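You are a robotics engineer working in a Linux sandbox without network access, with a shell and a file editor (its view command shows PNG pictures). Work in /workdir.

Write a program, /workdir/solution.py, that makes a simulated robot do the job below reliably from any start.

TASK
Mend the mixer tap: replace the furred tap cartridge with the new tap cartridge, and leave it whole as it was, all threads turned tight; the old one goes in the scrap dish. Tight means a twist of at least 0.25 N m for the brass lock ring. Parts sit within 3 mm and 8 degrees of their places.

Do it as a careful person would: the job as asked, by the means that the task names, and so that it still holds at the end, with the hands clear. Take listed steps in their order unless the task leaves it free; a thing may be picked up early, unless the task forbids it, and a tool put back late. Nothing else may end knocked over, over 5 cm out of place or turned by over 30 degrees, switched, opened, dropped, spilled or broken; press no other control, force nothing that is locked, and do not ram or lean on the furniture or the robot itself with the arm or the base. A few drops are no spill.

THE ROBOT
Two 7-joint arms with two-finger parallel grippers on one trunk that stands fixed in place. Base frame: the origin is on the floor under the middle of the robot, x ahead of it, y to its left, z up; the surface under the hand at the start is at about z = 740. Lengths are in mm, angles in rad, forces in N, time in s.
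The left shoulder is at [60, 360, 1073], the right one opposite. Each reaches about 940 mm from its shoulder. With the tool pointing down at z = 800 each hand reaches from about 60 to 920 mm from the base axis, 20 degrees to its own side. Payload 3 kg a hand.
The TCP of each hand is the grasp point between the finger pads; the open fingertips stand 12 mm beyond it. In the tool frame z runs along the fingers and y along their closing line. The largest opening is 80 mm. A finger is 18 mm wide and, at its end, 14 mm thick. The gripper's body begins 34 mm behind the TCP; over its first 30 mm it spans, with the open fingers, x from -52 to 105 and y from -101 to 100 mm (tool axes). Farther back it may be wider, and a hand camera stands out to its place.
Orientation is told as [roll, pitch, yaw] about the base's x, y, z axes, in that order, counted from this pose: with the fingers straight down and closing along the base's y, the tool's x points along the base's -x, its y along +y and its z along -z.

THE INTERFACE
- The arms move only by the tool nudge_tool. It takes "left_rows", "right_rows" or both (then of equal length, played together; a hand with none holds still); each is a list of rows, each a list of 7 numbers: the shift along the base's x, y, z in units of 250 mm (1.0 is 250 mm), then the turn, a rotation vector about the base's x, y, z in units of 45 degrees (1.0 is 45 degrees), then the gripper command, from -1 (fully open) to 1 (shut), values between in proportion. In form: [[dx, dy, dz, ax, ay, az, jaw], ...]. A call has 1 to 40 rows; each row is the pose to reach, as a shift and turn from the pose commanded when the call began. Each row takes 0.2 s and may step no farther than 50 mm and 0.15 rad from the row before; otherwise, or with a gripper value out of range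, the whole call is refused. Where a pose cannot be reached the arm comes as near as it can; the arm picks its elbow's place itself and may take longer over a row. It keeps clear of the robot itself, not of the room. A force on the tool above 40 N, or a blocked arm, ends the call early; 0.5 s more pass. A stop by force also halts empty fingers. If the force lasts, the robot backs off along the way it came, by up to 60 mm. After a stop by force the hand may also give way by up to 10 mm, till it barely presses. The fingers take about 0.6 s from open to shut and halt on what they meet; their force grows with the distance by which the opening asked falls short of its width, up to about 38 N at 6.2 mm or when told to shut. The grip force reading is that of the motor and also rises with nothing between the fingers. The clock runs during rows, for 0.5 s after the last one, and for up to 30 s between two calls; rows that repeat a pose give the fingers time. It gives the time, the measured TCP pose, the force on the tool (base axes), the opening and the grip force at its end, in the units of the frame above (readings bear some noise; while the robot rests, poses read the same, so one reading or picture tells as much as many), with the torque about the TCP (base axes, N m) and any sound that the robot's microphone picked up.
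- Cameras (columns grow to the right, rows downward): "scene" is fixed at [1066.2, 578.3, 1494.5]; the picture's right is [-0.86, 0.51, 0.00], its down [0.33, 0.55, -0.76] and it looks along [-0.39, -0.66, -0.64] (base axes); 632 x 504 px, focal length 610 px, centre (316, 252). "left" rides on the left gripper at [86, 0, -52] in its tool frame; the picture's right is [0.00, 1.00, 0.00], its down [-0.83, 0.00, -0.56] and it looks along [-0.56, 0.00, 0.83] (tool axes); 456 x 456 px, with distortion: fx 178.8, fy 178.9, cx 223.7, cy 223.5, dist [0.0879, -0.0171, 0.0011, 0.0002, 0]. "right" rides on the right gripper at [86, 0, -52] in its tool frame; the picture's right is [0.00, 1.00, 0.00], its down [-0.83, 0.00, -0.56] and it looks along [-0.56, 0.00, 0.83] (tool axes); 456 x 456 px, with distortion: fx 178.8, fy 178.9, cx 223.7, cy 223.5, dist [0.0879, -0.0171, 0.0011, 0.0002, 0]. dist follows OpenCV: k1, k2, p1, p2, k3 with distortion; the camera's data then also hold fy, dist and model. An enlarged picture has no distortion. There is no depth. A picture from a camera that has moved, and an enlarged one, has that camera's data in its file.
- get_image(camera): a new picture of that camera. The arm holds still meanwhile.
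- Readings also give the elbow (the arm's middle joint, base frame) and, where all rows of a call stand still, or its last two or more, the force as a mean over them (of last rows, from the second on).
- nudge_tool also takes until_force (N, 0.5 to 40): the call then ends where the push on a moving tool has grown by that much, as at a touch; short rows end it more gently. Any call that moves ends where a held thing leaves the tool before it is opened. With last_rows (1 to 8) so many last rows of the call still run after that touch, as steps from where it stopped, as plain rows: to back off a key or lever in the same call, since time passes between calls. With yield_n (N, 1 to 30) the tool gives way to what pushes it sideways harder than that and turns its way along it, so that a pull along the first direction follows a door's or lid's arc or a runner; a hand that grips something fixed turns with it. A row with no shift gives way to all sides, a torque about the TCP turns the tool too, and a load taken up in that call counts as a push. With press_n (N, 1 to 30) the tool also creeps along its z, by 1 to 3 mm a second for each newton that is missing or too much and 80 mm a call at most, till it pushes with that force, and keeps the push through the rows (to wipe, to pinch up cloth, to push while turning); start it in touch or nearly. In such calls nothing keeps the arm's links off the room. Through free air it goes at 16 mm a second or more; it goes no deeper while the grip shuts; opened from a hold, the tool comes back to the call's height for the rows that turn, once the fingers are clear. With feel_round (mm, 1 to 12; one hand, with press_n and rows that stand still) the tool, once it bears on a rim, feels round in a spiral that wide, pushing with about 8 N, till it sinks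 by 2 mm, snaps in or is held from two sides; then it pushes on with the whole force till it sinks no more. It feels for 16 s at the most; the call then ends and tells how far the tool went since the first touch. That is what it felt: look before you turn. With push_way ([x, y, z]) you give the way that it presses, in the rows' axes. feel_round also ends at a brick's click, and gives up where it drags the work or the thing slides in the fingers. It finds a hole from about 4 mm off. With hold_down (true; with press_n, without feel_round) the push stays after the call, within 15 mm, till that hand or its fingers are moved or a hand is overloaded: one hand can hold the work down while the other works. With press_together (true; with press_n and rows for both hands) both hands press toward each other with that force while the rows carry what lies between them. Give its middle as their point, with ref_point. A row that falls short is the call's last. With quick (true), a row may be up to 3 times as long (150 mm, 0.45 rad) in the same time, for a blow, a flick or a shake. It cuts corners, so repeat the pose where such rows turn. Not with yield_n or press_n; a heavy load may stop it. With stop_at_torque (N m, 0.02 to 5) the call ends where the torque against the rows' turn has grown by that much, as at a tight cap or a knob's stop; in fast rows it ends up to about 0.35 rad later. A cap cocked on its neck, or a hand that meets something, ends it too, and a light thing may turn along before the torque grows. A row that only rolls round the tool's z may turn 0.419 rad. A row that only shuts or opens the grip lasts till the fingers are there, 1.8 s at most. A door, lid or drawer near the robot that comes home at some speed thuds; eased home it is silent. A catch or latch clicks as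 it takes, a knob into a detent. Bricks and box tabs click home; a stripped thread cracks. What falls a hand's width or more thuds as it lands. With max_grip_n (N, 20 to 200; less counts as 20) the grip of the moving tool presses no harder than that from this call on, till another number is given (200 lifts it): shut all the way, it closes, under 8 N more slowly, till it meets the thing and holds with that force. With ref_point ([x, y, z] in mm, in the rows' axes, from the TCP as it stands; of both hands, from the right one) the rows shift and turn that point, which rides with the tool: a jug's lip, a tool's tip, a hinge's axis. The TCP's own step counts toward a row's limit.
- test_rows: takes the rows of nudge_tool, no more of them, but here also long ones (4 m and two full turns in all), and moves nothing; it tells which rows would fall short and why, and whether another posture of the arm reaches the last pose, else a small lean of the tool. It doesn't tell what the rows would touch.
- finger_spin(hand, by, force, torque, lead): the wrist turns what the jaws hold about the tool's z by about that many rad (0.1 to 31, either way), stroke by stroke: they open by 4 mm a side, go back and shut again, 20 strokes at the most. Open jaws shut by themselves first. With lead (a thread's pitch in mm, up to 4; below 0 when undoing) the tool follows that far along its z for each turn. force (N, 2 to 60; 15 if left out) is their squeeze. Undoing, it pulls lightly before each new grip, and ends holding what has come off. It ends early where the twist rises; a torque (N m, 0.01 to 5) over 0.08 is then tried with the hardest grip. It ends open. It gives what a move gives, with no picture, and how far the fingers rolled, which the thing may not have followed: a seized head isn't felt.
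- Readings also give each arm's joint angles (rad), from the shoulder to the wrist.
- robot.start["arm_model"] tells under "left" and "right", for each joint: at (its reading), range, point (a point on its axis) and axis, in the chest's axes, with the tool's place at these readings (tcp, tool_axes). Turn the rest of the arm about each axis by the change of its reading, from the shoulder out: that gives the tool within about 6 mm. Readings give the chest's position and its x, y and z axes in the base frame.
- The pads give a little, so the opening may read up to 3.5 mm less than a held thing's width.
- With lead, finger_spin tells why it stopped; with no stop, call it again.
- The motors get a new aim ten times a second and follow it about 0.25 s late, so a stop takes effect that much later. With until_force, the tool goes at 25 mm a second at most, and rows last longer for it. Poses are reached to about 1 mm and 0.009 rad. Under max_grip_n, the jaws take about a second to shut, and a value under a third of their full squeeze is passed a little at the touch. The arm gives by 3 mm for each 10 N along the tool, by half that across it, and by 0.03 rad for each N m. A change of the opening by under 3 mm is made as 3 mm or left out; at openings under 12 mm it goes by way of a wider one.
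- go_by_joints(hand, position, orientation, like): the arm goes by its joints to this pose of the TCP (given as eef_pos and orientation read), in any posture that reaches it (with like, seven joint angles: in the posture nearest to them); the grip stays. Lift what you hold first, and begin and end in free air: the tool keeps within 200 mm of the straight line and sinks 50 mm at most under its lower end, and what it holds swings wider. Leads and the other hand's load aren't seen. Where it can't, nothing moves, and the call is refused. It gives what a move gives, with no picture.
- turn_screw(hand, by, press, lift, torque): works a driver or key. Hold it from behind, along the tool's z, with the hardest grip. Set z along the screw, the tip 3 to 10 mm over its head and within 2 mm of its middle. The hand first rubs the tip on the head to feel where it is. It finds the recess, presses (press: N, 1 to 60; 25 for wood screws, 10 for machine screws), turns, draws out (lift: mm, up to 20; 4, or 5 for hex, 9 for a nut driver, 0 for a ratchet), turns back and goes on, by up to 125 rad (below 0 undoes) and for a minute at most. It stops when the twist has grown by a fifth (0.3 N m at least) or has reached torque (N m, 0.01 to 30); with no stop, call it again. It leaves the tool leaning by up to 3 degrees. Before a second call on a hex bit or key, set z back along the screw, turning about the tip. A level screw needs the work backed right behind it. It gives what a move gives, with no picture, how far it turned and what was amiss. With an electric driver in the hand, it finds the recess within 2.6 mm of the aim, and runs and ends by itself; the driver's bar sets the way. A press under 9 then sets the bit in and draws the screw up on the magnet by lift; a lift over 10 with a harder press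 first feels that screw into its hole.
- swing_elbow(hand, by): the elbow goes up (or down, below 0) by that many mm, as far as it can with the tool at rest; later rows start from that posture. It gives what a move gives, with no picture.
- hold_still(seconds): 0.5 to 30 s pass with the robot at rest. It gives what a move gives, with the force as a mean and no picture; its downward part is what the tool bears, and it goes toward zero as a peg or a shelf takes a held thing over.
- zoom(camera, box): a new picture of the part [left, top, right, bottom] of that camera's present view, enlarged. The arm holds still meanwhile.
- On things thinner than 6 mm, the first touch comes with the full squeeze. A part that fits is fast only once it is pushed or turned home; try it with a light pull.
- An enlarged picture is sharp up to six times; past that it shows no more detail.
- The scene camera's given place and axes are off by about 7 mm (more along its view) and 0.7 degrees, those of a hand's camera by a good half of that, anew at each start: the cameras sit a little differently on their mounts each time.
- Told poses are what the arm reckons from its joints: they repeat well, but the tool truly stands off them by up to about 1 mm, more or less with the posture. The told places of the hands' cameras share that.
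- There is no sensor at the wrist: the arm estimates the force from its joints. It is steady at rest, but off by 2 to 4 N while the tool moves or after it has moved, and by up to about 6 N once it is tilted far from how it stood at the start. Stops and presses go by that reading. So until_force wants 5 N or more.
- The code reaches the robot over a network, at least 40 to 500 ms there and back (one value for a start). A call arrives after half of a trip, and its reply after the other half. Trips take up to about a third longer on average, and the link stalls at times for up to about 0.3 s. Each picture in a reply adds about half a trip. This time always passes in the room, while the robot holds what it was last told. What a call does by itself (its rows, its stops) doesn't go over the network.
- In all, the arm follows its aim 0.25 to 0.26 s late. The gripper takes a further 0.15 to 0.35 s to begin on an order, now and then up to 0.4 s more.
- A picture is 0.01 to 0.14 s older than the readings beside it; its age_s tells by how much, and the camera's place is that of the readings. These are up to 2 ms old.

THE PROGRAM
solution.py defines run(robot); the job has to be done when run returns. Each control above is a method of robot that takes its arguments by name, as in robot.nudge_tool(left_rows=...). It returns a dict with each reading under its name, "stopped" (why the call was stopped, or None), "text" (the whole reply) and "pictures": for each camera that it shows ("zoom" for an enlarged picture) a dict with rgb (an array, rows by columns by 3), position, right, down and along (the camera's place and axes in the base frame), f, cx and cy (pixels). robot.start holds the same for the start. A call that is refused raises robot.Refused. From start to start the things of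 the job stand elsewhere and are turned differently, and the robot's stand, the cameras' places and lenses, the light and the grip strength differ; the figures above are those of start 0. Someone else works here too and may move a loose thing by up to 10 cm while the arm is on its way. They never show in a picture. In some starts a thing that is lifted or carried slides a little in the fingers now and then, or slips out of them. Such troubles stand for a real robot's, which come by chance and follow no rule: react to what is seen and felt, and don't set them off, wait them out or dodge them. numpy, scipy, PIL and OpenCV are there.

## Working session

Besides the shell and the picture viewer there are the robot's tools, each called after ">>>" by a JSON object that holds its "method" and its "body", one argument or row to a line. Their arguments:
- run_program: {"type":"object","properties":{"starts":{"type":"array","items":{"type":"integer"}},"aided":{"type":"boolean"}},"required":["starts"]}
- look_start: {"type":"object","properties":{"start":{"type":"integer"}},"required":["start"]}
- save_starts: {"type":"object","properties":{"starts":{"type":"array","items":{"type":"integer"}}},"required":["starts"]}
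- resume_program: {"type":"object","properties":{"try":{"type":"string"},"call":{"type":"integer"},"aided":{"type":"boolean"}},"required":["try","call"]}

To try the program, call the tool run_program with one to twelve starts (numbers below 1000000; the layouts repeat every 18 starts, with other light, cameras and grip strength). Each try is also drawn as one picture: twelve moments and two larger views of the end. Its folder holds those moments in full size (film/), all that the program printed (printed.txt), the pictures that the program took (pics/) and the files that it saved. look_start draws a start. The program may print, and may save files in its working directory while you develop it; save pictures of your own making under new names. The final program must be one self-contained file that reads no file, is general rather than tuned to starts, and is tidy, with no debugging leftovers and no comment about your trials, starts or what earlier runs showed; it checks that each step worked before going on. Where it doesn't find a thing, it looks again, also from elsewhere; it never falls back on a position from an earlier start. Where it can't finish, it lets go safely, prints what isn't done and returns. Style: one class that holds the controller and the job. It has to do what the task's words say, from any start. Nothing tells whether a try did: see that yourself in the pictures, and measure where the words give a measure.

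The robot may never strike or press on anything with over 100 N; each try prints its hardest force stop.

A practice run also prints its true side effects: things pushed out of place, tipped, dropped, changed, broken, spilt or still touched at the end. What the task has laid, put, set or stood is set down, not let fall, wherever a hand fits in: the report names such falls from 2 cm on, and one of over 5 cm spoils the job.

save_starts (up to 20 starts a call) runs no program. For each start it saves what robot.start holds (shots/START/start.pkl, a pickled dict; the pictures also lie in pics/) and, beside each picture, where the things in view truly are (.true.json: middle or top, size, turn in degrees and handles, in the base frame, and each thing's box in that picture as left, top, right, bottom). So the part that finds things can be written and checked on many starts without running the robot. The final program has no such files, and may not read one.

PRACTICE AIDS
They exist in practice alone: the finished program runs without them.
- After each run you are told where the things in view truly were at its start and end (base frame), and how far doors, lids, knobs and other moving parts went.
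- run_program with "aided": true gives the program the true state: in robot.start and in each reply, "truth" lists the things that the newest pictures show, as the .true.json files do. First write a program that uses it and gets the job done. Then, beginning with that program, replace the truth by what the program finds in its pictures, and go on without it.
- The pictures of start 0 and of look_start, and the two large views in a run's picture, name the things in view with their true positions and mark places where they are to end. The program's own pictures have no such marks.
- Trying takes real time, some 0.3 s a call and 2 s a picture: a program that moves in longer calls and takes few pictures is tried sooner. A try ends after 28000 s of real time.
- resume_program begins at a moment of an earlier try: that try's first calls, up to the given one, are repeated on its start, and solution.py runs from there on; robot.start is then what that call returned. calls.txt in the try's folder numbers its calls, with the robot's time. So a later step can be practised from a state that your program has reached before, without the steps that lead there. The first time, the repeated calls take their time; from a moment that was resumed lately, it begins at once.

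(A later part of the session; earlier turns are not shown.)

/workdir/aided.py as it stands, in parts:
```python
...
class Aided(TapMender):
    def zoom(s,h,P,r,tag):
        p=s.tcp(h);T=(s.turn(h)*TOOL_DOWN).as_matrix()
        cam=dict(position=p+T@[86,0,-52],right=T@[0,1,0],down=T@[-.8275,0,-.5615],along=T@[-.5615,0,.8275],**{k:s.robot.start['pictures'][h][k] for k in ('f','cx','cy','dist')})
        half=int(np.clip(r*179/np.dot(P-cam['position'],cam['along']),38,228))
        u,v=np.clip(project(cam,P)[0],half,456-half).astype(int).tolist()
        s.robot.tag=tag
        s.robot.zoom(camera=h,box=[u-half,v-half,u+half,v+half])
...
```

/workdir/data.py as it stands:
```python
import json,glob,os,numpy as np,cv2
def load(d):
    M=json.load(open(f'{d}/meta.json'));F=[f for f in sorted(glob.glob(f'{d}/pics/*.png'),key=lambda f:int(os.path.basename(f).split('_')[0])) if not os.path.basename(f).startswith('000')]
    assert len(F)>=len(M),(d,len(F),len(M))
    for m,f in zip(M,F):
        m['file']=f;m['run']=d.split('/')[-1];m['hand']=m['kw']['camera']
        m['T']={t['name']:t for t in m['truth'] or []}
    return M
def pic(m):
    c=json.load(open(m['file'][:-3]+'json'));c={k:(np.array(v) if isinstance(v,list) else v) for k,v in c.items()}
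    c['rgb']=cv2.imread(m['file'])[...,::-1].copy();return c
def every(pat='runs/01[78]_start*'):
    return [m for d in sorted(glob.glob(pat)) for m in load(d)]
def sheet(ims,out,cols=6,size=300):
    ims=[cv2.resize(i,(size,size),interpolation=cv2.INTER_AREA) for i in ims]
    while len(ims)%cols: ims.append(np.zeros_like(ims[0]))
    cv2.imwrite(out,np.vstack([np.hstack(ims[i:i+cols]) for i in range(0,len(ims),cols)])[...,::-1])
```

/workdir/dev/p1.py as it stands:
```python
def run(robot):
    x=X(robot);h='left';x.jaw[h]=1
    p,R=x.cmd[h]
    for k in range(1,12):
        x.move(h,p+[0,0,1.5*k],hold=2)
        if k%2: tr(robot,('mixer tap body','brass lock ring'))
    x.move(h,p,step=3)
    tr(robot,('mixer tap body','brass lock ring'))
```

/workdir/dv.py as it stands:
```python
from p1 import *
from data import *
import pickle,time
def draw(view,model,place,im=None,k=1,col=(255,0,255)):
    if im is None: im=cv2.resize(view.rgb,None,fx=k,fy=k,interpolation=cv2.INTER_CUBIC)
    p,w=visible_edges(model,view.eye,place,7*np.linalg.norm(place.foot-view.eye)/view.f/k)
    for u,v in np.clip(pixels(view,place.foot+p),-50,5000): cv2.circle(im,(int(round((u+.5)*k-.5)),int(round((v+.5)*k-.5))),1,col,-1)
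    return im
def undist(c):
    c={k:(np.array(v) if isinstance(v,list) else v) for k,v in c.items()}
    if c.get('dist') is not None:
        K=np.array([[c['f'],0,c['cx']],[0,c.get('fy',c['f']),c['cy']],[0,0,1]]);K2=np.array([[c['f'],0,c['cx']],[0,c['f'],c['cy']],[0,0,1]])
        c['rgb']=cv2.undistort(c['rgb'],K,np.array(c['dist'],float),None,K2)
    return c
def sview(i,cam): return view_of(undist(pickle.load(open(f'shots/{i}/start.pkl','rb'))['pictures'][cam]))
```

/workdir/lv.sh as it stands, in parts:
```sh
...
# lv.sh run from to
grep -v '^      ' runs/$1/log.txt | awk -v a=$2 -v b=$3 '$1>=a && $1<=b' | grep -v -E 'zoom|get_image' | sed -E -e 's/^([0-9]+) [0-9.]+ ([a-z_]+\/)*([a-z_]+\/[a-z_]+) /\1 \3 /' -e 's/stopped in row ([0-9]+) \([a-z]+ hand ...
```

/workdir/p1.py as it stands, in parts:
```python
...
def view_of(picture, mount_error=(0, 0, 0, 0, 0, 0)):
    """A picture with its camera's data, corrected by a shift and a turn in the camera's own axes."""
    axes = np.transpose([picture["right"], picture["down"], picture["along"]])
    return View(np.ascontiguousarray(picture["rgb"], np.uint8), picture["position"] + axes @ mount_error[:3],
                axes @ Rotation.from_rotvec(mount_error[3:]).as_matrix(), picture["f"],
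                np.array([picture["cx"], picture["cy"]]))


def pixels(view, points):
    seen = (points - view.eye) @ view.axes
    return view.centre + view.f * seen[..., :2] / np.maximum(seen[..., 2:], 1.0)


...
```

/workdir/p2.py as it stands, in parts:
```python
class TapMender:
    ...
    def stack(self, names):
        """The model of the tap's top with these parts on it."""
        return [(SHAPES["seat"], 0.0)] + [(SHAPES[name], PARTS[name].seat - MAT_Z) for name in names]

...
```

>>> {"method": "run_program", "body": {
  "starts": [324,336,327,333,337,331,325,330,334,329]
}}

```text
start 324: the program ran to its end; ended at 114 s after 117 calls; force stops 0; side effects: none; picture: runs/031_start324/film.png
truly, at the start (base frame, mm): new tap cartridge middle [690.0, -108.0, 783.0], turned 7.0 degrees; chrome dome middle [774.0, 40.0, 877.0], turned 90.0 degrees; tap lever middle [801.0, 40.0, 910.0], turned 90.0 degrees; mixer scrap top [739.0, 205.0, 756.0], turned 90.0 degrees; mixer tap leaflet middle [548.0, 66.0, 873.0], turned 87.0 degrees; teal t-shirt middle [693.0, -428.0, 776.0], its own corners (two of the hem, then the upper outer ends) [[689.0, -349.0, 745.0], [697.0, -421.0, 745.0], [595.0, -477.0, 745.0], [770.0, -373.0, 745.0]], the middle of its top edge [670.0, -512.0, 749.0], 21% lying open; ironing tray middle [684.0, -425.0, 755.0], turned 180.0 degrees
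truly, at the end (base frame, mm): new tap cartridge middle [690.0, -108.0, 783.0], turned 7.0 degrees; chrome dome middle [774.0, 40.0, 877.0], turned 90.0 degrees; tap lever middle [747.0, 185.0, 772.0], turned 88.0 degrees; furred tap cartridge middle [774.0, 40.0, 880.0], turned 90.0 degrees; mixer scrap top [739.0, 205.0, 756.0], turned 90.0 degrees; teal t-shirt middle [693.0, -428.0, 776.0], its own corners (two of the hem, then the upper outer ends) [[689.0, -349.0, 745.0], [697.0, -421.0, 745.0], [595.0, -477.0, 745.0], [770.0, -373.0, 745.0]], the middle of its top edge [670.0, -512.0, 749.0], 21% lying open; ironing tray middle [684.0, -425.0, 755.0], turned 180.0 degrees
Mishap: the lever slipped out of the fingers
Mishap: the lever cannot be gripped as it lies
Mishap: the lever cannot be gripped as it lies
Mishap: the lever cannot be gripped as it lies
Mishap: the lever cannot be gripped as it lies
Mishap: the lever cannot be gripped as it lies
Mishap: the lever cannot be gripped as it lies
Mishap: the lever cannot be gripped as it lies
Not done: taking the lever off, taking the dome off, taking the ring off, scrapping the old cartridge, fitting the new cartridge, fitting the ring, fitting the dome, fitting the lever, making sure that the old cartridge is still in the dish

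start 336: the program ran to its end; ended at 539 s after 302 calls; force stops 0; side effects: none; picture: runs/031_start336/film.png
truly, at the start (base frame, mm): new tap cartridge middle [683.0, -282.0, 783.0], turned -44.0 degrees; chrome dome middle [774.0, -60.0, 877.0], turned 90.0 degrees; tap lever middle [801.0, -60.0, 910.0], turned 90.0 degrees; mixer scrap top [739.0, 105.0, 756.0], turned 90.0 degrees; mixer tap leaflet middle [554.0, -25.0, 873.0], turned 90.0 degrees; teal t-shirt middle [693.0, -528.0, 776.0], its own corners (two of the hem, then the upper outer ends) [[689.0, -449.0, 745.0], [697.0, -521.0, 745.0], [595.0, -577.0, 745.0], [770.0, -473.0, 745.0]], the middle of its top edge [670.0, -612.0, 749.0], 21% lying open; ironing tray middle [684.0, -525.0, 755.0], turned 180.0 degrees
truly, at the end (base frame, mm): new tap cartridge middle [773.0, -60.0, 880.0], turned -90.0 degrees; chrome dome middle [772.0, -61.0, 877.0], turned 85.0 degrees; tap lever middle [799.0, -60.0, 910.0], turned 91.0 degrees; furred tap cartridge middle [727.0, 106.0, 787.0], turned 92.0 degrees; mixer scrap top [739.0, 105.0, 756.0], turned 90.0 degrees; teal t-shirt middle [693.0, -528.0, 776.0], its own corners (two of the hem, then the upper outer ends) [[689.0, -449.0, 745.0], [697.0, -521.0, 745.0], [595.0, -577.0, 745.0], [770.0, -473.0, 745.0]], the middle of its top edge [670.0, -612.0, 749.0], 21% lying open; ironing tray middle [684.0, -525.0, 755.0], turned 180.0 degrees
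The tap is mended.

start 327: the program ran to its end; ended at 526 s after 295 calls; force stops 0; side effects: none; picture: runs/031_start327/film.png
truly, at the start (base frame, mm): new tap cartridge middle [722.0, -263.0, 783.0], turned -133.0 degrees; chrome dome middle [724.0, -60.0, 877.0], turned 90.0 degrees; tap lever middle [751.0, -60.0, 910.0], turned 90.0 degrees; mixer scrap top [689.0, 105.0, 756.0], turned 90.0 degrees; mixer tap leaflet middle [502.0, -57.0, 873.0], turned 90.0 degrees; scrap dish middle [689.0, 105.0, 763.0], turned 90.0 degrees; mixer tap body middle [751.0, -60.0, 813.0], turned 90.0 degrees; teal t-shirt middle [643.0, -528.0, 776.0], its own corners (two of the hem, then the upper outer ends) [[639.0, -449.0, 745.0], [647.0, -521.0, 745.0], [545.0, -577.0, 745.0], [720.0, -473.0, 745.0]], the middle of its top edge [620.0, -612.0, 749.0], 21% lying open
truly, at the end (base frame, mm): new tap cartridge middle [724.0, -60.0, 880.0], turned -91.0 degrees; chrome dome middle [724.0, -60.0, 877.0], turned 101.0 degrees; tap lever middle [750.0, -60.0, 910.0], turned 89.0 degrees; furred tap cartridge middle [689.0, 104.0, 787.0], turned 90.0 degrees; mixer scrap top [689.0, 105.0, 756.0], turned 90.0 degrees; teal t-shirt middle [643.0, -528.0, 776.0], its own corners (two of the hem, then the upper outer ends) [[639.0, -449.0, 745.0], [647.0, -521.0, 745.0], [545.0, -577.0, 745.0], [720.0, -473.0, 745.0]], the middle of its top edge [620.0, -612.0, 749.0], 21% lying open; ironing tray middle [634.0, -525.0, 755.0], turned 180.0 degrees
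The tap is mended.

start 333: the program ran to its end; ended at 473 s after 291 calls; force stops 0; side effects: none; picture: runs/031_start333/film.png
truly, at the start (base frame, mm): new tap cartridge middle [749.0, -71.0, 783.0], turned -58.0 degrees; chrome dome middle [724.0, 40.0, 877.0], turned 90.0 degrees; tap lever middle [751.0, 40.0, 910.0], turned 90.0 degrees; mixer scrap top [689.0, 205.0, 756.0], turned 90.0 degrees; mixer tap leaflet middle [501.0, 34.0, 873.0], turned 91.0 degrees; scrap dish middle [689.0, 205.0, 763.0], turned 90.0 degrees; mixer tap body middle [752.0, 40.0, 813.0], turned 90.0 degrees; teal t-shirt middle [643.0, -428.0, 776.0], its own corners (two of the hem, then the upper outer ends) [[639.0, -349.0, 745.0], [647.0, -421.0, 745.0], [545.0, -477.0, 745.0], [720.0, -373.0, 745.0]], the middle of its top edge [620.0, -512.0, 749.0], 21% lying open
truly, at the end (base frame, mm): new tap cartridge middle [722.0, 40.0, 880.0], turned -90.0 degrees; chrome dome middle [723.0, 40.0, 877.0], turned 90.0 degrees; tap lever middle [749.0, 40.0, 910.0], turned 90.0 degrees; furred tap cartridge middle [689.0, 205.0, 787.0], turned 90.0 degrees; mixer scrap top [689.0, 205.0, 756.0], turned 90.0 degrees; teal t-shirt middle [643.0, -428.0, 776.0], its own corners (two of the hem, then the upper outer ends) [[639.0, -349.0, 745.0], [647.0, -421.0, 745.0], [545.0, -477.0, 745.0], [720.0, -373.0, 745.0]], the middle of its top edge [620.0, -512.0, 749.0], 21% lying open; ironing tray middle [634.0, -425.0, 755.0], turned 180.0 degrees
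The tap is mended.

start 337: the program ran to its end; ended at 452 s after 288 calls; force stops 0; side effects: none; picture: runs/031_start337/film.png
truly, at the start (base frame, mm): new tap cartridge middle [575.0, -132.0, 783.0], turned -152.0 degrees; chrome dome middle [674.0, -10.0, 877.0], turned 90.0 degrees; tap lever middle [701.0, -10.0, 910.0], turned 90.0 degrees; mixer scrap top [639.0, 155.0, 756.0], turned 90.0 degrees; scrap dish middle [639.0, 155.0, 763.0], turned 90.0 degrees; mixer tap leaflet middle [440.0, 12.0, 873.0], turned 91.0 degrees; teal t-shirt middle [593.0, -478.0, 776.0], its own corners (two of the hem, then the upper outer ends) [[589.0, -399.0, 745.0], [597.0, -471.0, 745.0], [495.0, -527.0, 745.0], [670.0, -423.0, 745.0]], the middle of its top edge [570.0, -562.0, 749.0], 21% lying open; mixer tap body middle [702.0, -10.0, 813.0], turned 90.0 degrees; ironing tray middle [584.0, -475.0, 755.0], turned 180.0 degrees; tap mending board middle [709.0, -10.0, 746.0], turned 90.0 degrees
truly, at the end (base frame, mm): new tap cartridge middle [670.0, -13.0, 880.0], turned 89.0 degrees; chrome dome middle [671.0, -12.0, 877.0], turned 91.0 degrees; tap lever middle [697.0, -12.0, 910.0], turned 91.0 degrees; furred tap cartridge middle [638.0, 155.0, 787.0], turned 89.0 degrees; mixer scrap top [639.0, 155.0, 756.0], turned 90.0 degrees; teal t-shirt middle [593.0, -478.0, 776.0], its own corners (two of the hem, then the upper outer ends) [[589.0, -399.0, 745.0], [597.0, -471.0, 745.0], [495.0, -527.0, 745.0], [670.0, -423.0, 745.0]], the middle of its top edge [570.0, -562.0, 749.0], 21% lying open; ironing tray middle [584.0, -475.0, 755.0], turned 180.0 degrees
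The tap is mended.

start 331: the program ran to its end; ended at 488 s after 288 calls; force stops 0; side effects: none; picture: runs/031_start331/film.png
truly, at the start (base frame, mm): new tap cartridge middle [648.0, -97.0, 783.0], turned -43.0 degrees; chrome dome middle [724.0, 90.0, 877.0], turned 90.0 degrees; tap lever middle [751.0, 90.0, 910.0], turned 90.0 degrees; mixer scrap top [689.0, 255.0, 756.0], turned 90.0 degrees; mixer tap leaflet middle [491.0, 83.0, 873.0], turned 87.0 degrees; scrap dish middle [689.0, 255.0, 763.0], turned 90.0 degrees; teal t-shirt middle [643.0, -378.0, 776.0], its own corners (two of the hem, then the upper outer ends) [[639.0, -299.0, 745.0], [647.0, -371.0, 745.0], [545.0, -427.0, 745.0], [720.0, -323.0, 745.0]], the middle of its top edge [620.0, -462.0, 749.0], 21% lying open; ironing tray middle [634.0, -375.0, 755.0], turned 180.0 degrees; mixer tap body middle [752.0, 90.0, 813.0], turned 90.0 degrees
truly, at the end (base frame, mm): new tap cartridge middle [725.0, 90.0, 880.0], turned -91.0 degrees; chrome dome middle [724.0, 90.0, 877.0], turned 90.0 degrees; tap lever middle [751.0, 90.0, 910.0], turned 90.0 degrees; furred tap cartridge middle [688.0, 255.0, 787.0], turned 90.0 degrees; mixer scrap top [689.0, 255.0, 756.0], turned 90.0 degrees; teal t-shirt middle [643.0, -378.0, 776.0], its own corners (two of the hem, then the upper outer ends) [[639.0, -299.0, 745.0], [647.0, -371.0, 745.0], [545.0, -427.0, 745.0], [720.0, -323.0, 745.0]], the middle of its top edge [620.0, -462.0, 749.0], 21% lying open; ironing tray middle [634.0, -375.0, 755.0], turned 180.0 degrees
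The tap is mended.

start 325: the program ran to its end; ended at 548 s after 296 calls; force stops 0; side effects: none; picture: runs/031_start325/film.png
truly, at the start (base frame, mm): new tap cartridge middle [688.0, -104.0, 783.0], turned 159.0 degrees; chrome dome middle [774.0, 40.0, 877.0], turned 90.0 degrees; tap lever middle [801.0, 40.0, 910.0], turned 90.0 degrees; mixer scrap top [739.0, 205.0, 756.0], turned 90.0 degrees; mixer tap leaflet middle [539.0, 77.0, 873.0], turned 87.0 degrees; scrap dish middle [739.0, 205.0, 763.0], turned 90.0 degrees; teal t-shirt middle [693.0, -428.0, 776.0], its own corners (two of the hem, then the upper outer ends) [[689.0, -349.0, 745.0], [697.0, -421.0, 745.0], [595.0, -477.0, 745.0], [770.0, -373.0, 745.0]], the middle of its top edge [670.0, -512.0, 749.0], 21% lying open
truly, at the end (base frame, mm): new tap cartridge middle [774.0, 41.0, 880.0], turned 91.0 degrees; chrome dome middle [774.0, 40.0, 877.0], turned 90.0 degrees; tap lever middle [800.0, 40.0, 910.0], turned 90.0 degrees; furred tap cartridge middle [739.0, 205.0, 787.0], turned 90.0 degrees; mixer scrap top [739.0, 205.0, 756.0], turned 90.0 degrees; teal t-shirt middle [693.0, -428.0, 776.0], its own corners (two of the hem, then the upper outer ends) [[689.0, -349.0, 745.0], [697.0, -421.0, 745.0], [595.0, -477.0, 745.0], [770.0, -373.0, 745.0]], the middle of its top edge [670.0, -512.0, 749.0], 21% lying open; ironing tray middle [684.0, -425.0, 755.0], turned 180.0 degrees
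The tap is mended.

start 330: the program ran to its end; ended at 713 s after 448 calls; force stops 0; side effects: none; picture: runs/031_start330/film.png
truly, at the start (base frame, mm): new tap cartridge middle [748.0, -164.0, 783.0], turned 36.0 degrees; chrome dome middle [774.0, 40.0, 877.0], turned 90.0 degrees; tap lever middle [801.0, 40.0, 910.0], turned 90.0 degrees; mixer scrap top [739.0, 205.0, 756.0], turned 90.0 degrees; mixer tap leaflet middle [548.0, 63.0, 873.0], turned 91.0 degrees; scrap dish middle [739.0, 205.0, 763.0], turned 90.0 degrees; mixer tap body middle [802.0, 40.0, 813.0], turned 90.0 degrees; teal t-shirt middle [693.0, -428.0, 776.0], its own corners (two of the hem, then the upper outer ends) [[689.0, -349.0, 745.0], [697.0, -421.0, 745.0], [595.0, -477.0, 745.0], [770.0, -373.0, 745.0]], the middle of its top edge [670.0, -512.0, 749.0], 21% lying open; ironing tray middle [684.0, -425.0, 755.0], turned 180.0 degrees; tap mending board middle [809.0, 40.0, 746.0], turned 90.0 degrees
truly, at the end (base frame, mm): new tap cartridge middle [774.0, 40.0, 880.0], turned 90.0 degrees; brass lock ring middle [774.0, 40.0, 873.0], turned 39.0 degrees; chrome dome middle [774.0, 40.0, 877.0], turned 91.0 degrees; tap lever middle [602.0, 505.0, 757.0], turned 21.0 degrees; furred tap cartridge middle [740.0, 206.0, 787.0], turned 89.0 degrees; mixer scrap top [739.0, 205.0, 756.0], turned 90.0 degrees; teal t-shirt middle [693.0, -428.0, 776.0], its own corners (two of the hem, then the upper outer ends) [[689.0, -349.0, 745.0], [697.0, -421.0, 745.0], [595.0, -477.0, 745.0], [770.0, -373.0, 745.0]], the middle of its top edge [670.0, -512.0, 749.0], 21% lying open; ironing tray middle [684.0, -425.0, 755.0], turned 180.0 degrees
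Mishap: the lever slipped out of the fingers
Mishap: the lever stands 3.2 mm off its seat
Mishap: the lever slipped out of the fingers
Mishap: the lever cannot be gripped as it lies
Mishap: the lever cannot be gripped as it lies
Mishap: the lever cannot be gripped as it lies
Mishap: the lever cannot be gripped as it lies
Mishap: the lever cannot be gripped as it lies
Mishap: the fingers missed the lever
Not done: fitting the lever, making sure that the old cartridge is still in the dish

start 334: the program ran to its end; ended at 519 s after 289 calls; force stops 0; side effects: none; picture: runs/031_start334/film.png
truly, at the start (base frame, mm): new tap cartridge middle [715.0, -218.0, 783.0], turned -38.0 degrees; chrome dome middle [724.0, -60.0, 877.0], turned 90.0 degrees; tap lever middle [751.0, -60.0, 910.0], turned 90.0 degrees; mixer scrap top [689.0, 105.0, 756.0], turned 90.0 degrees; scrap dish middle [689.0, 105.0, 763.0], turned 90.0 degrees; mixer tap leaflet middle [494.0, -42.0, 873.0], turned 90.0 degrees; mixer tap body middle [752.0, -60.0, 813.0], turned 90.0 degrees; teal t-shirt middle [643.0, -528.0, 776.0], its own corners (two of the hem, then the upper outer ends) [[639.0, -449.0, 745.0], [647.0, -521.0, 745.0], [545.0, -577.0, 745.0], [720.0, -473.0, 745.0]], the middle of its top edge [620.0, -612.0, 749.0], 21% lying open; ironing tray middle [634.0, -525.0, 755.0], turned 180.0 degrees; tap mending board middle [759.0, -60.0, 746.0], turned 90.0 degrees
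truly, at the end (base frame, mm): new tap cartridge middle [724.0, -58.0, 880.0], turned -90.0 degrees; chrome dome middle [724.0, -59.0, 877.0], turned 91.0 degrees; tap lever middle [750.0, -59.0, 910.0], turned 90.0 degrees; furred tap cartridge middle [689.0, 105.0, 787.0], turned 90.0 degrees; mixer scrap top [689.0, 105.0, 756.0], turned 90.0 degrees; teal t-shirt middle [643.0, -528.0, 776.0], its own corners (two of the hem, then the upper outer ends) [[639.0, -449.0, 745.0], [647.0, -521.0, 745.0], [545.0, -577.0, 745.0], [720.0, -473.0, 745.0]], the middle of its top edge [620.0, -612.0, 749.0], 21% lying open; ironing tray middle [634.0, -525.0, 755.0], turned 180.0 degrees
The tap is mended.

start 329: the program ran to its end; ended at 514 s after 293 calls; force stops 0; side effects: none; picture: runs/031_start329/film.png
truly, at the start (base frame, mm): new tap cartridge middle [618.0, -42.0, 783.0], turned 134.0 degrees; chrome dome middle [674.0, 90.0, 877.0], turned 90.0 degrees; tap lever middle [701.0, 90.0, 910.0], turned 90.0 degrees; mixer scrap top [639.0, 255.0, 756.0], turned 90.0 degrees; mixer tap leaflet middle [446.0, 98.0, 873.0], turned 88.0 degrees; mixer tap body middle [702.0, 90.0, 813.0], turned 90.0 degrees; teal t-shirt middle [593.0, -378.0, 776.0], its own corners (two of the hem, then the upper outer ends) [[589.0, -299.0, 745.0], [597.0, -371.0, 745.0], [495.0, -427.0, 745.0], [670.0, -323.0, 745.0]], the middle of its top edge [570.0, -462.0, 749.0], 21% lying open; ironing tray middle [584.0, -375.0, 755.0], turned 180.0 degrees; tap mending board middle [709.0, 90.0, 746.0], turned 90.0 degrees
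truly, at the end (base frame, mm): new tap cartridge middle [675.0, 90.0, 880.0], turned 90.0 degrees; chrome dome middle [675.0, 91.0, 877.0], turned 90.0 degrees; tap lever middle [701.0, 90.0, 910.0], turned 89.0 degrees; furred tap cartridge middle [639.0, 255.0, 787.0], turned 89.0 degrees; mixer scrap top [639.0, 255.0, 756.0], turned 90.0 degrees; teal t-shirt middle [593.0, -378.0, 776.0], its own corners (two of the hem, then the upper outer ends) [[589.0, -299.0, 745.0], [597.0, -371.0, 745.0], [495.0, -427.0, 745.0], [670.0, -323.0, 745.0]], the middle of its top edge [570.0, -462.0, 749.0], 21% lying open; ironing tray middle [584.0, -375.0, 755.0], turned 180.0 degrees; scrap dish middle [639.0, 255.0, 763.0], turned 90.0 degrees
The tap is mended.
```

View /workdir/runs/031_start324/film.png

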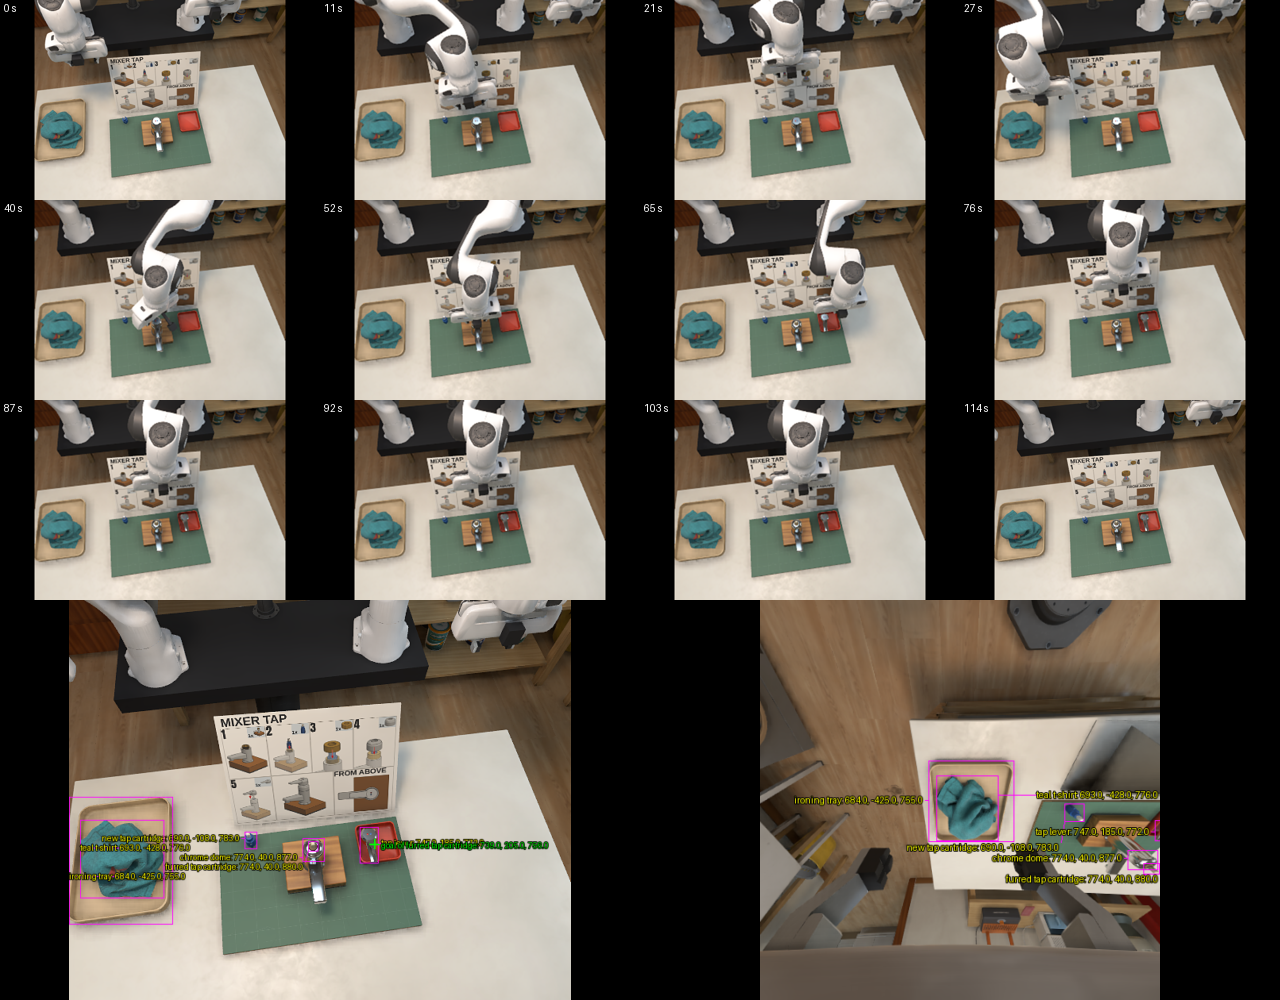

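```bash
cd /workdir; cp solution.py keep_031.py; sed -n '48,66p' runs/031_start324/calls.txt | cut -c1-200; ls runs/031_start330/pics | tail -4; wc -l runs/031_start330/calls.txt
```

```text
48 45.8 s nudge_tool
49 45.8 s zoom
50 47.6 s nudge_tool
51 49.1 s nudge_tool
52 49.1 s zoom
53 49.6 s zoom
54 50.2 s zoom
55 52.0 s nudge_tool
56 54.2 s nudge_tool
57 55.8 s nudge_tool
58 59.2 s nudge_tool
59 60.3 s nudge_tool
60 61.1 s nudge_tool
61 61.1 s zoom
62 61.6 s zoom
63 64.8 s nudge_tool
64 66.0 s nudge_tool
65 66.8 s nudge_tool
66 67.5 s nudge_tool
490_zoom.json
490_zoom.png
491_zoom.json
491_zoom.png
448 runs/031_start330/calls.txt
```

```bash
cd /workdir && python3 - <<'EOF'
import glob,cv2,numpy as np,os
F=sorted(glob.glob('runs/031_start330/pics/*zoom.png'),key=lambda f:int(os.path.basename(f).split('_')[0]))
C=[l.split() for l in open('runs/031_start330/calls.txt')];Z=[c for c in C if c[-1]=='zoom']
print(len(F),len(Z));ims=[]
sel=[(f,c) for f,c in zip(F,Z) if int(c[0])>=255][:40]
for f,c in sel:
    im=cv2.resize(cv2.imread(f),(220,220),interpolation=cv2.INTER_AREA);cv2.putText(im,f'{c[0]} {c[1]}',(3,16),0,0.55,(0,255,255),2);ims.append(im)
while len(ims)%8: ims.append(ims[0]*0)
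cv2.imwrite('tmp/a.png',np.vstack([np.hstack(ims[i:i+8]) for i in range(0,len(ims),8)]))
EOF
```

```text
104 104
```

View /workdir/tmp/a.png

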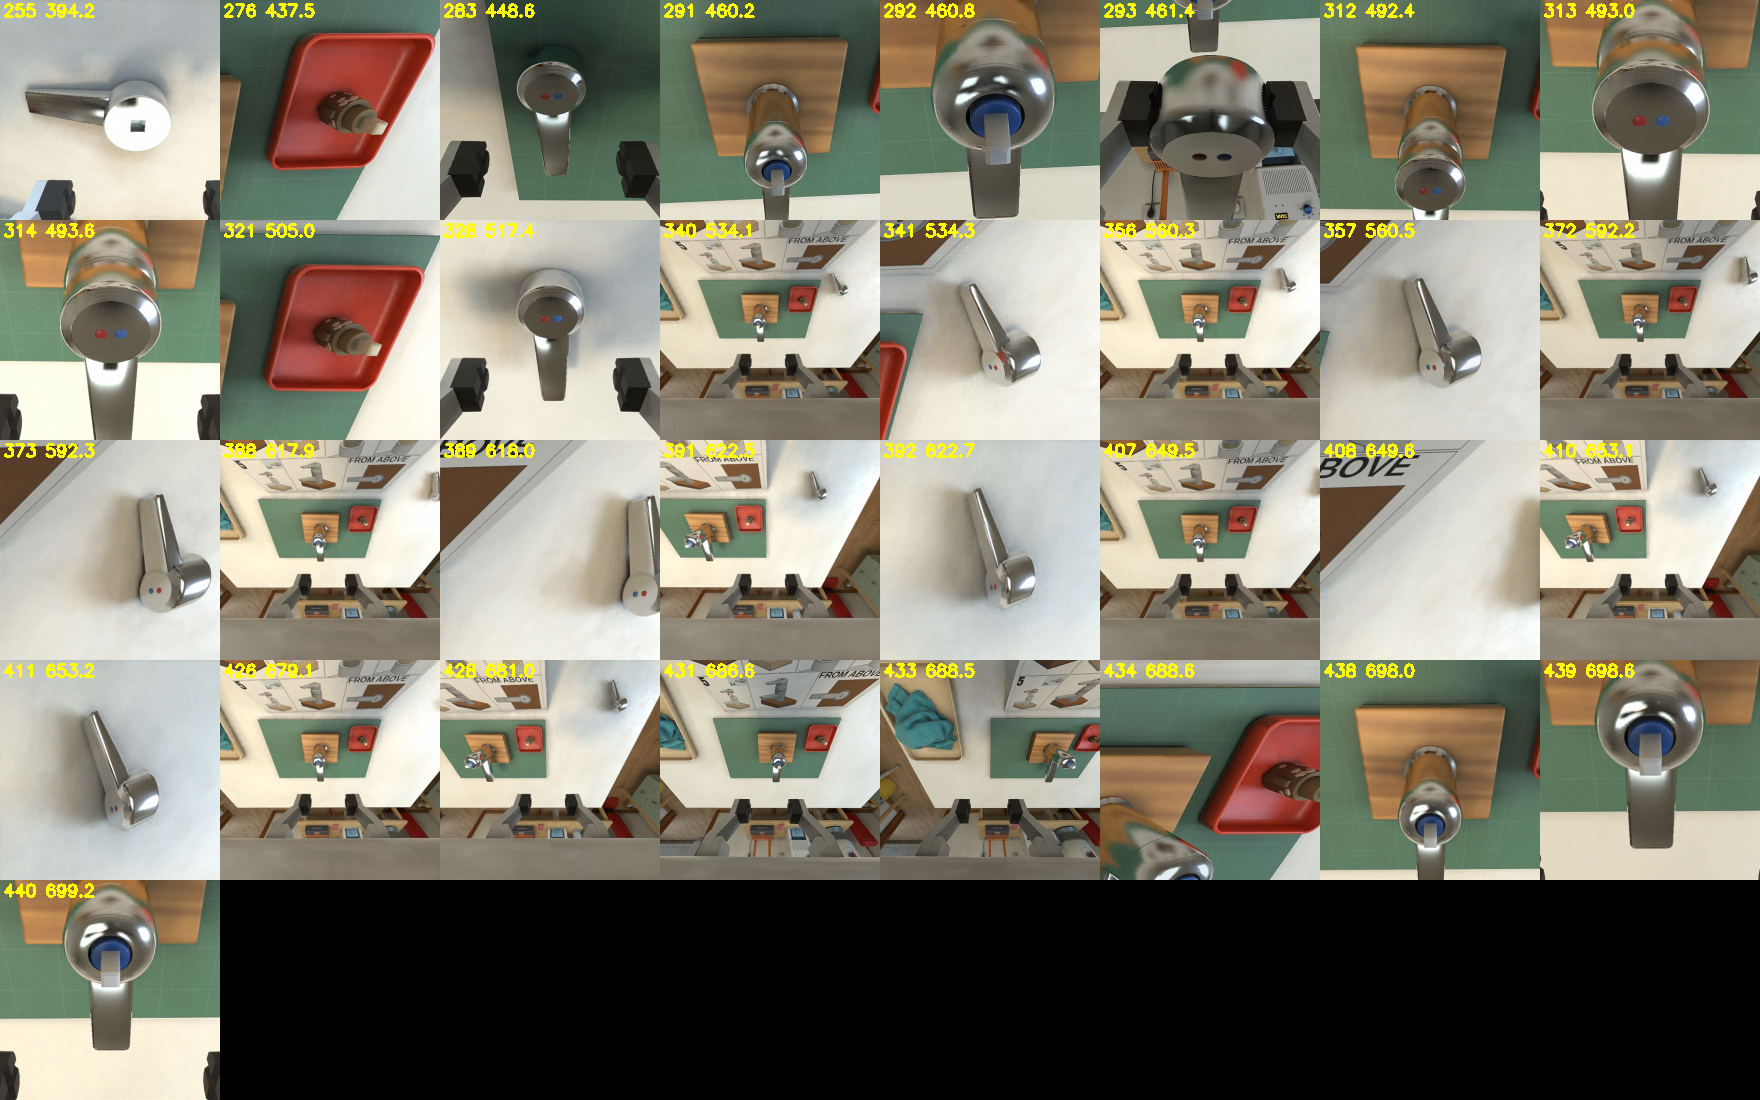

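```bash
cd /workdir && cat > t16.py <<'EOF'
from dv import *
ims=[]
for run in('030_start308','030_start305','030_start302','030_start317'):
    ms=[m for m in load('runs/'+run) if 'survey' in m['st']]
    X,Y=np.meshgrid(np.arange(200,1300,3.),np.arange(-900,900,3.),indexing='ij');P=np.stack([X,Y,X*0+740],-1);out=np.zeros(X.shape+(3,),np.uint8)
    for m,sel in((ms[1],Y<100),(ms[3],Y>=100)):
        v=view_of(pic(m));u=pixels(v,P).astype(np.float32);im=cv2.remap(v.rgb,u[...,0],u[...,1],cv2.INTER_LINEAR);out[sel]=im[sel]
    for x in range(200,1300,200): cv2.line(out,(0,(x-200)//3),(12,(x-200)//3),(255,255,0),2);cv2.putText(out,str(x),(14,(x-200)//3+10),0,0.4,(255,255,0),1)
    for y in range(-800,900,200): cv2.line(out,((y+900)//3,355),((y+900)//3,367),(255,255,0),2);cv2.putText(out,str(y),((y+900)//3-15,350),0,0.4,(255,255,0),1)
    ims.append(out)
cv2.imwrite('tmp/a.png',np.vstack([np.hstack(ims[:2]),np.hstack(ims[2:])])[...,::-1])
EOF
python3 t16.py
```

```text
(no output)
```

View /workdir/tmp/a.png

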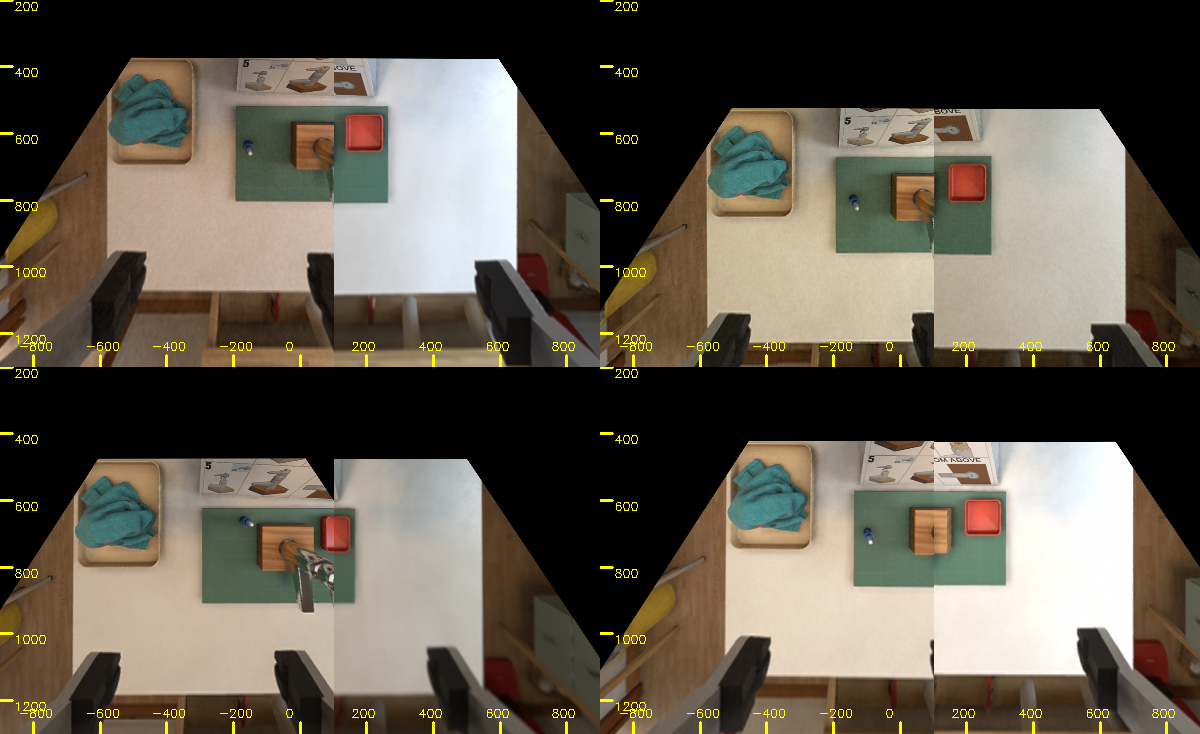

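```bash
cd /workdir && for r in 030_start305 030_start308; do grep -E "put_on/seat|press_home/|fit/press_home" runs/$r/log.txt | tail -9 | sed -E 's/^([0-9]+) [0-9.]+ /\1 /' | sed -E 's/stopped in row.*//' | cut -c1-200; done
```

```text
242 fit/put_on/seat/lower l 20 [-0.0, -0.0, -58.0] 0.0 {'until_force': 6.0} -> [774.5, 39.5, 877.8] [-0.003, 0.0, -0.023] F [0.4, 0.5, 0.1] Tz 0.01 w 47.0 g 40.8 el 1170.2 ["
245 fit/press_home/go/move l 1 [0.0, 0.0, -6.8] -0.0  -> [774.8, 39.1, 915.6] [-0.003, 0.002, -0.023] F [0.7, -0.4, -0.9] Tz -0.03 w 22.9 g 0.1 el 1183.9 
246 fit/press_home l 12 [-0.0, -0.0, -45.0] 0.0 {'until_force': 32.0} -> [775.5, 40.0, 903.4] [-0.002, 0.0, -0.023] F [0.4, 0.6, 3.1] Tz 0.05 w 23.2 g 0.5 el 1178.1 ['heard: snap', "
247 fit/press_home/rise l 2 [0.0, 0.0, 45.0] 0.0  -> [774.5, 39.6, 947.6] [-0.003, 0.002, -0.023] F [1.5, -1.0, -0.7] Tz 0.01 w 22.9 g 0.0 el 1191.9 
267 fit/put_on/seat/lower l 9 [-0.0, -0.0, -27.0] 0.0 {'until_force': 6.0} -> [774.9, 39.4, 912.5] [-0.002, -0.002, -0.011] F [0.0, -0.1, 0.2] Tz -0.06 w 42.0 g 40.5 el 1183.0 ["
268 fit/put_on/seat/lower l 2 [-0.0, -0.0, -6.0] 0.0 {'until_force': 6.0} -> [774.9, 39.4, 912.4] [-0.003, -0.005, -0.01] F [0.5, -0.2, 0.2] Tz -0.13 w 42.0 g 40.9 el 1184.1 ["
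271 fit/press_home/go/move l 1 [0.0, 0.0, -12.4] 0.0  -> [774.8, 39.7, 944.9] [0.003, 0.002, -0.01] F [1.8, 0.4, -1.2] Tz 0.04 w 0.0 g 22.3 el 1190.1 
272 fit/press_home l 12 [-0.0, -0.0, -45.0] 0.0 {'until_force': 32.0} -> [775.2, 39.7, 932.8] [0.001, 0.002, -0.01] F [0.7, 0.2, 2.0] Tz -0.02 w 0.0 g 21.8 el 1187.1 ['heard: snap', "
273 fit/press_home/rise l 2 [0.0, 0.0, 45.0] 0.0  -> [774.9, 39.9, 976.0] [0.003, 0.002, -0.01] F [0.8, 0.3, -1.3] Tz -0.07 w 0.0 g 21.4 el 1194.0 
192 fit/put_on/seat/lower r 18 [-0.0, -0.0, -51.5] 0.0 {'until_force': 6.0} -> [621.9, 38.5, 882.8] [-0.002, 0.005, -0.002] F [-0.7, 0.3, 1.9] Tz -0.17 w 39.5 g 40.5 el 1269.1 ["
266 fit/put_on/seat/lower r 20 [-0.0, -0.0, -58.0] 0.0 {'until_force': 6.0} -> [622.2, 37.7, 877.7] [0.0, -0.002, -0.012] F [-0.4, 0.3, 2.1] Tz -0.1 w 46.9 g 40.0 el 1271.0 ["
269 fit/press_home/go/move r 1 [0.0, 0.0, -6.7] -0.01  -> [621.6, 38.1, 916.1] [0.0, -0.002, -0.01] F [-0.2, 0.0, 1.8] Tz -0.04 w 23.1 g 0.1 el 1287.0 
270 fit/press_home r 12 [-0.0, -0.0, -45.0] 0.0 {'until_force': 32.0} -> [623.2, 37.9, 902.4] [0.0, -0.005, -0.013] F [-0.8, -2.0, 6.9] Tz -0.01 w 23.1 g 0.1 el 1281.1 ['heard: snap', "
271 fit/press_home/rise r 2 [0.0, 0.0, 45.0] 0.0  -> [623.6, 37.9, 947.0] [0.002, -0.007, -0.012] F [-0.9, -0.2, 1.0] Tz -0.19 w 23.1 g 0.0 el 1296.0 
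291 fit/put_on/seat/lower r 9 [-0.0, -0.0, -27.0] 0.0 {'until_force': 6.0} -> [622.2, 38.1, 908.3] [0.002, 0.002, 0.0] F [-1.1, 0.0, 1.8] Tz -0.05 w 42.0 g 39.8 el 1284.0 ["
294 fit/press_home/go/move r 1 [0.0, 0.0, -8.3] -0.0  -> [622.1, 37.6, 945.2] [0.002, 0.003, 0.0] F [0.2, 0.2, 0.9] Tz -0.03 w 0.0 g 30.9 el 1295.9 
295 fit/press_home r 12 [-0.0, -0.0, -45.0] 0.0 {'until_force': 32.0} -> [623.3, 38.5, 931.7] [0.0, -0.002, 0.0] F [-0.9, -0.9, 4.7] Tz 0.08 w 0.0 g 31.1 el 1291.0 ['heard: snap', "
296 fit/press_home/rise r 2 [0.0, 0.0, 45.0] 0.0  -> [622.9, 38.1, 974.9] [0.002, -0.002, 0.0] F [0.8, 1.6, 0.2] Tz -0.07 w 0.0 g 30.8 el 1304.0 
```

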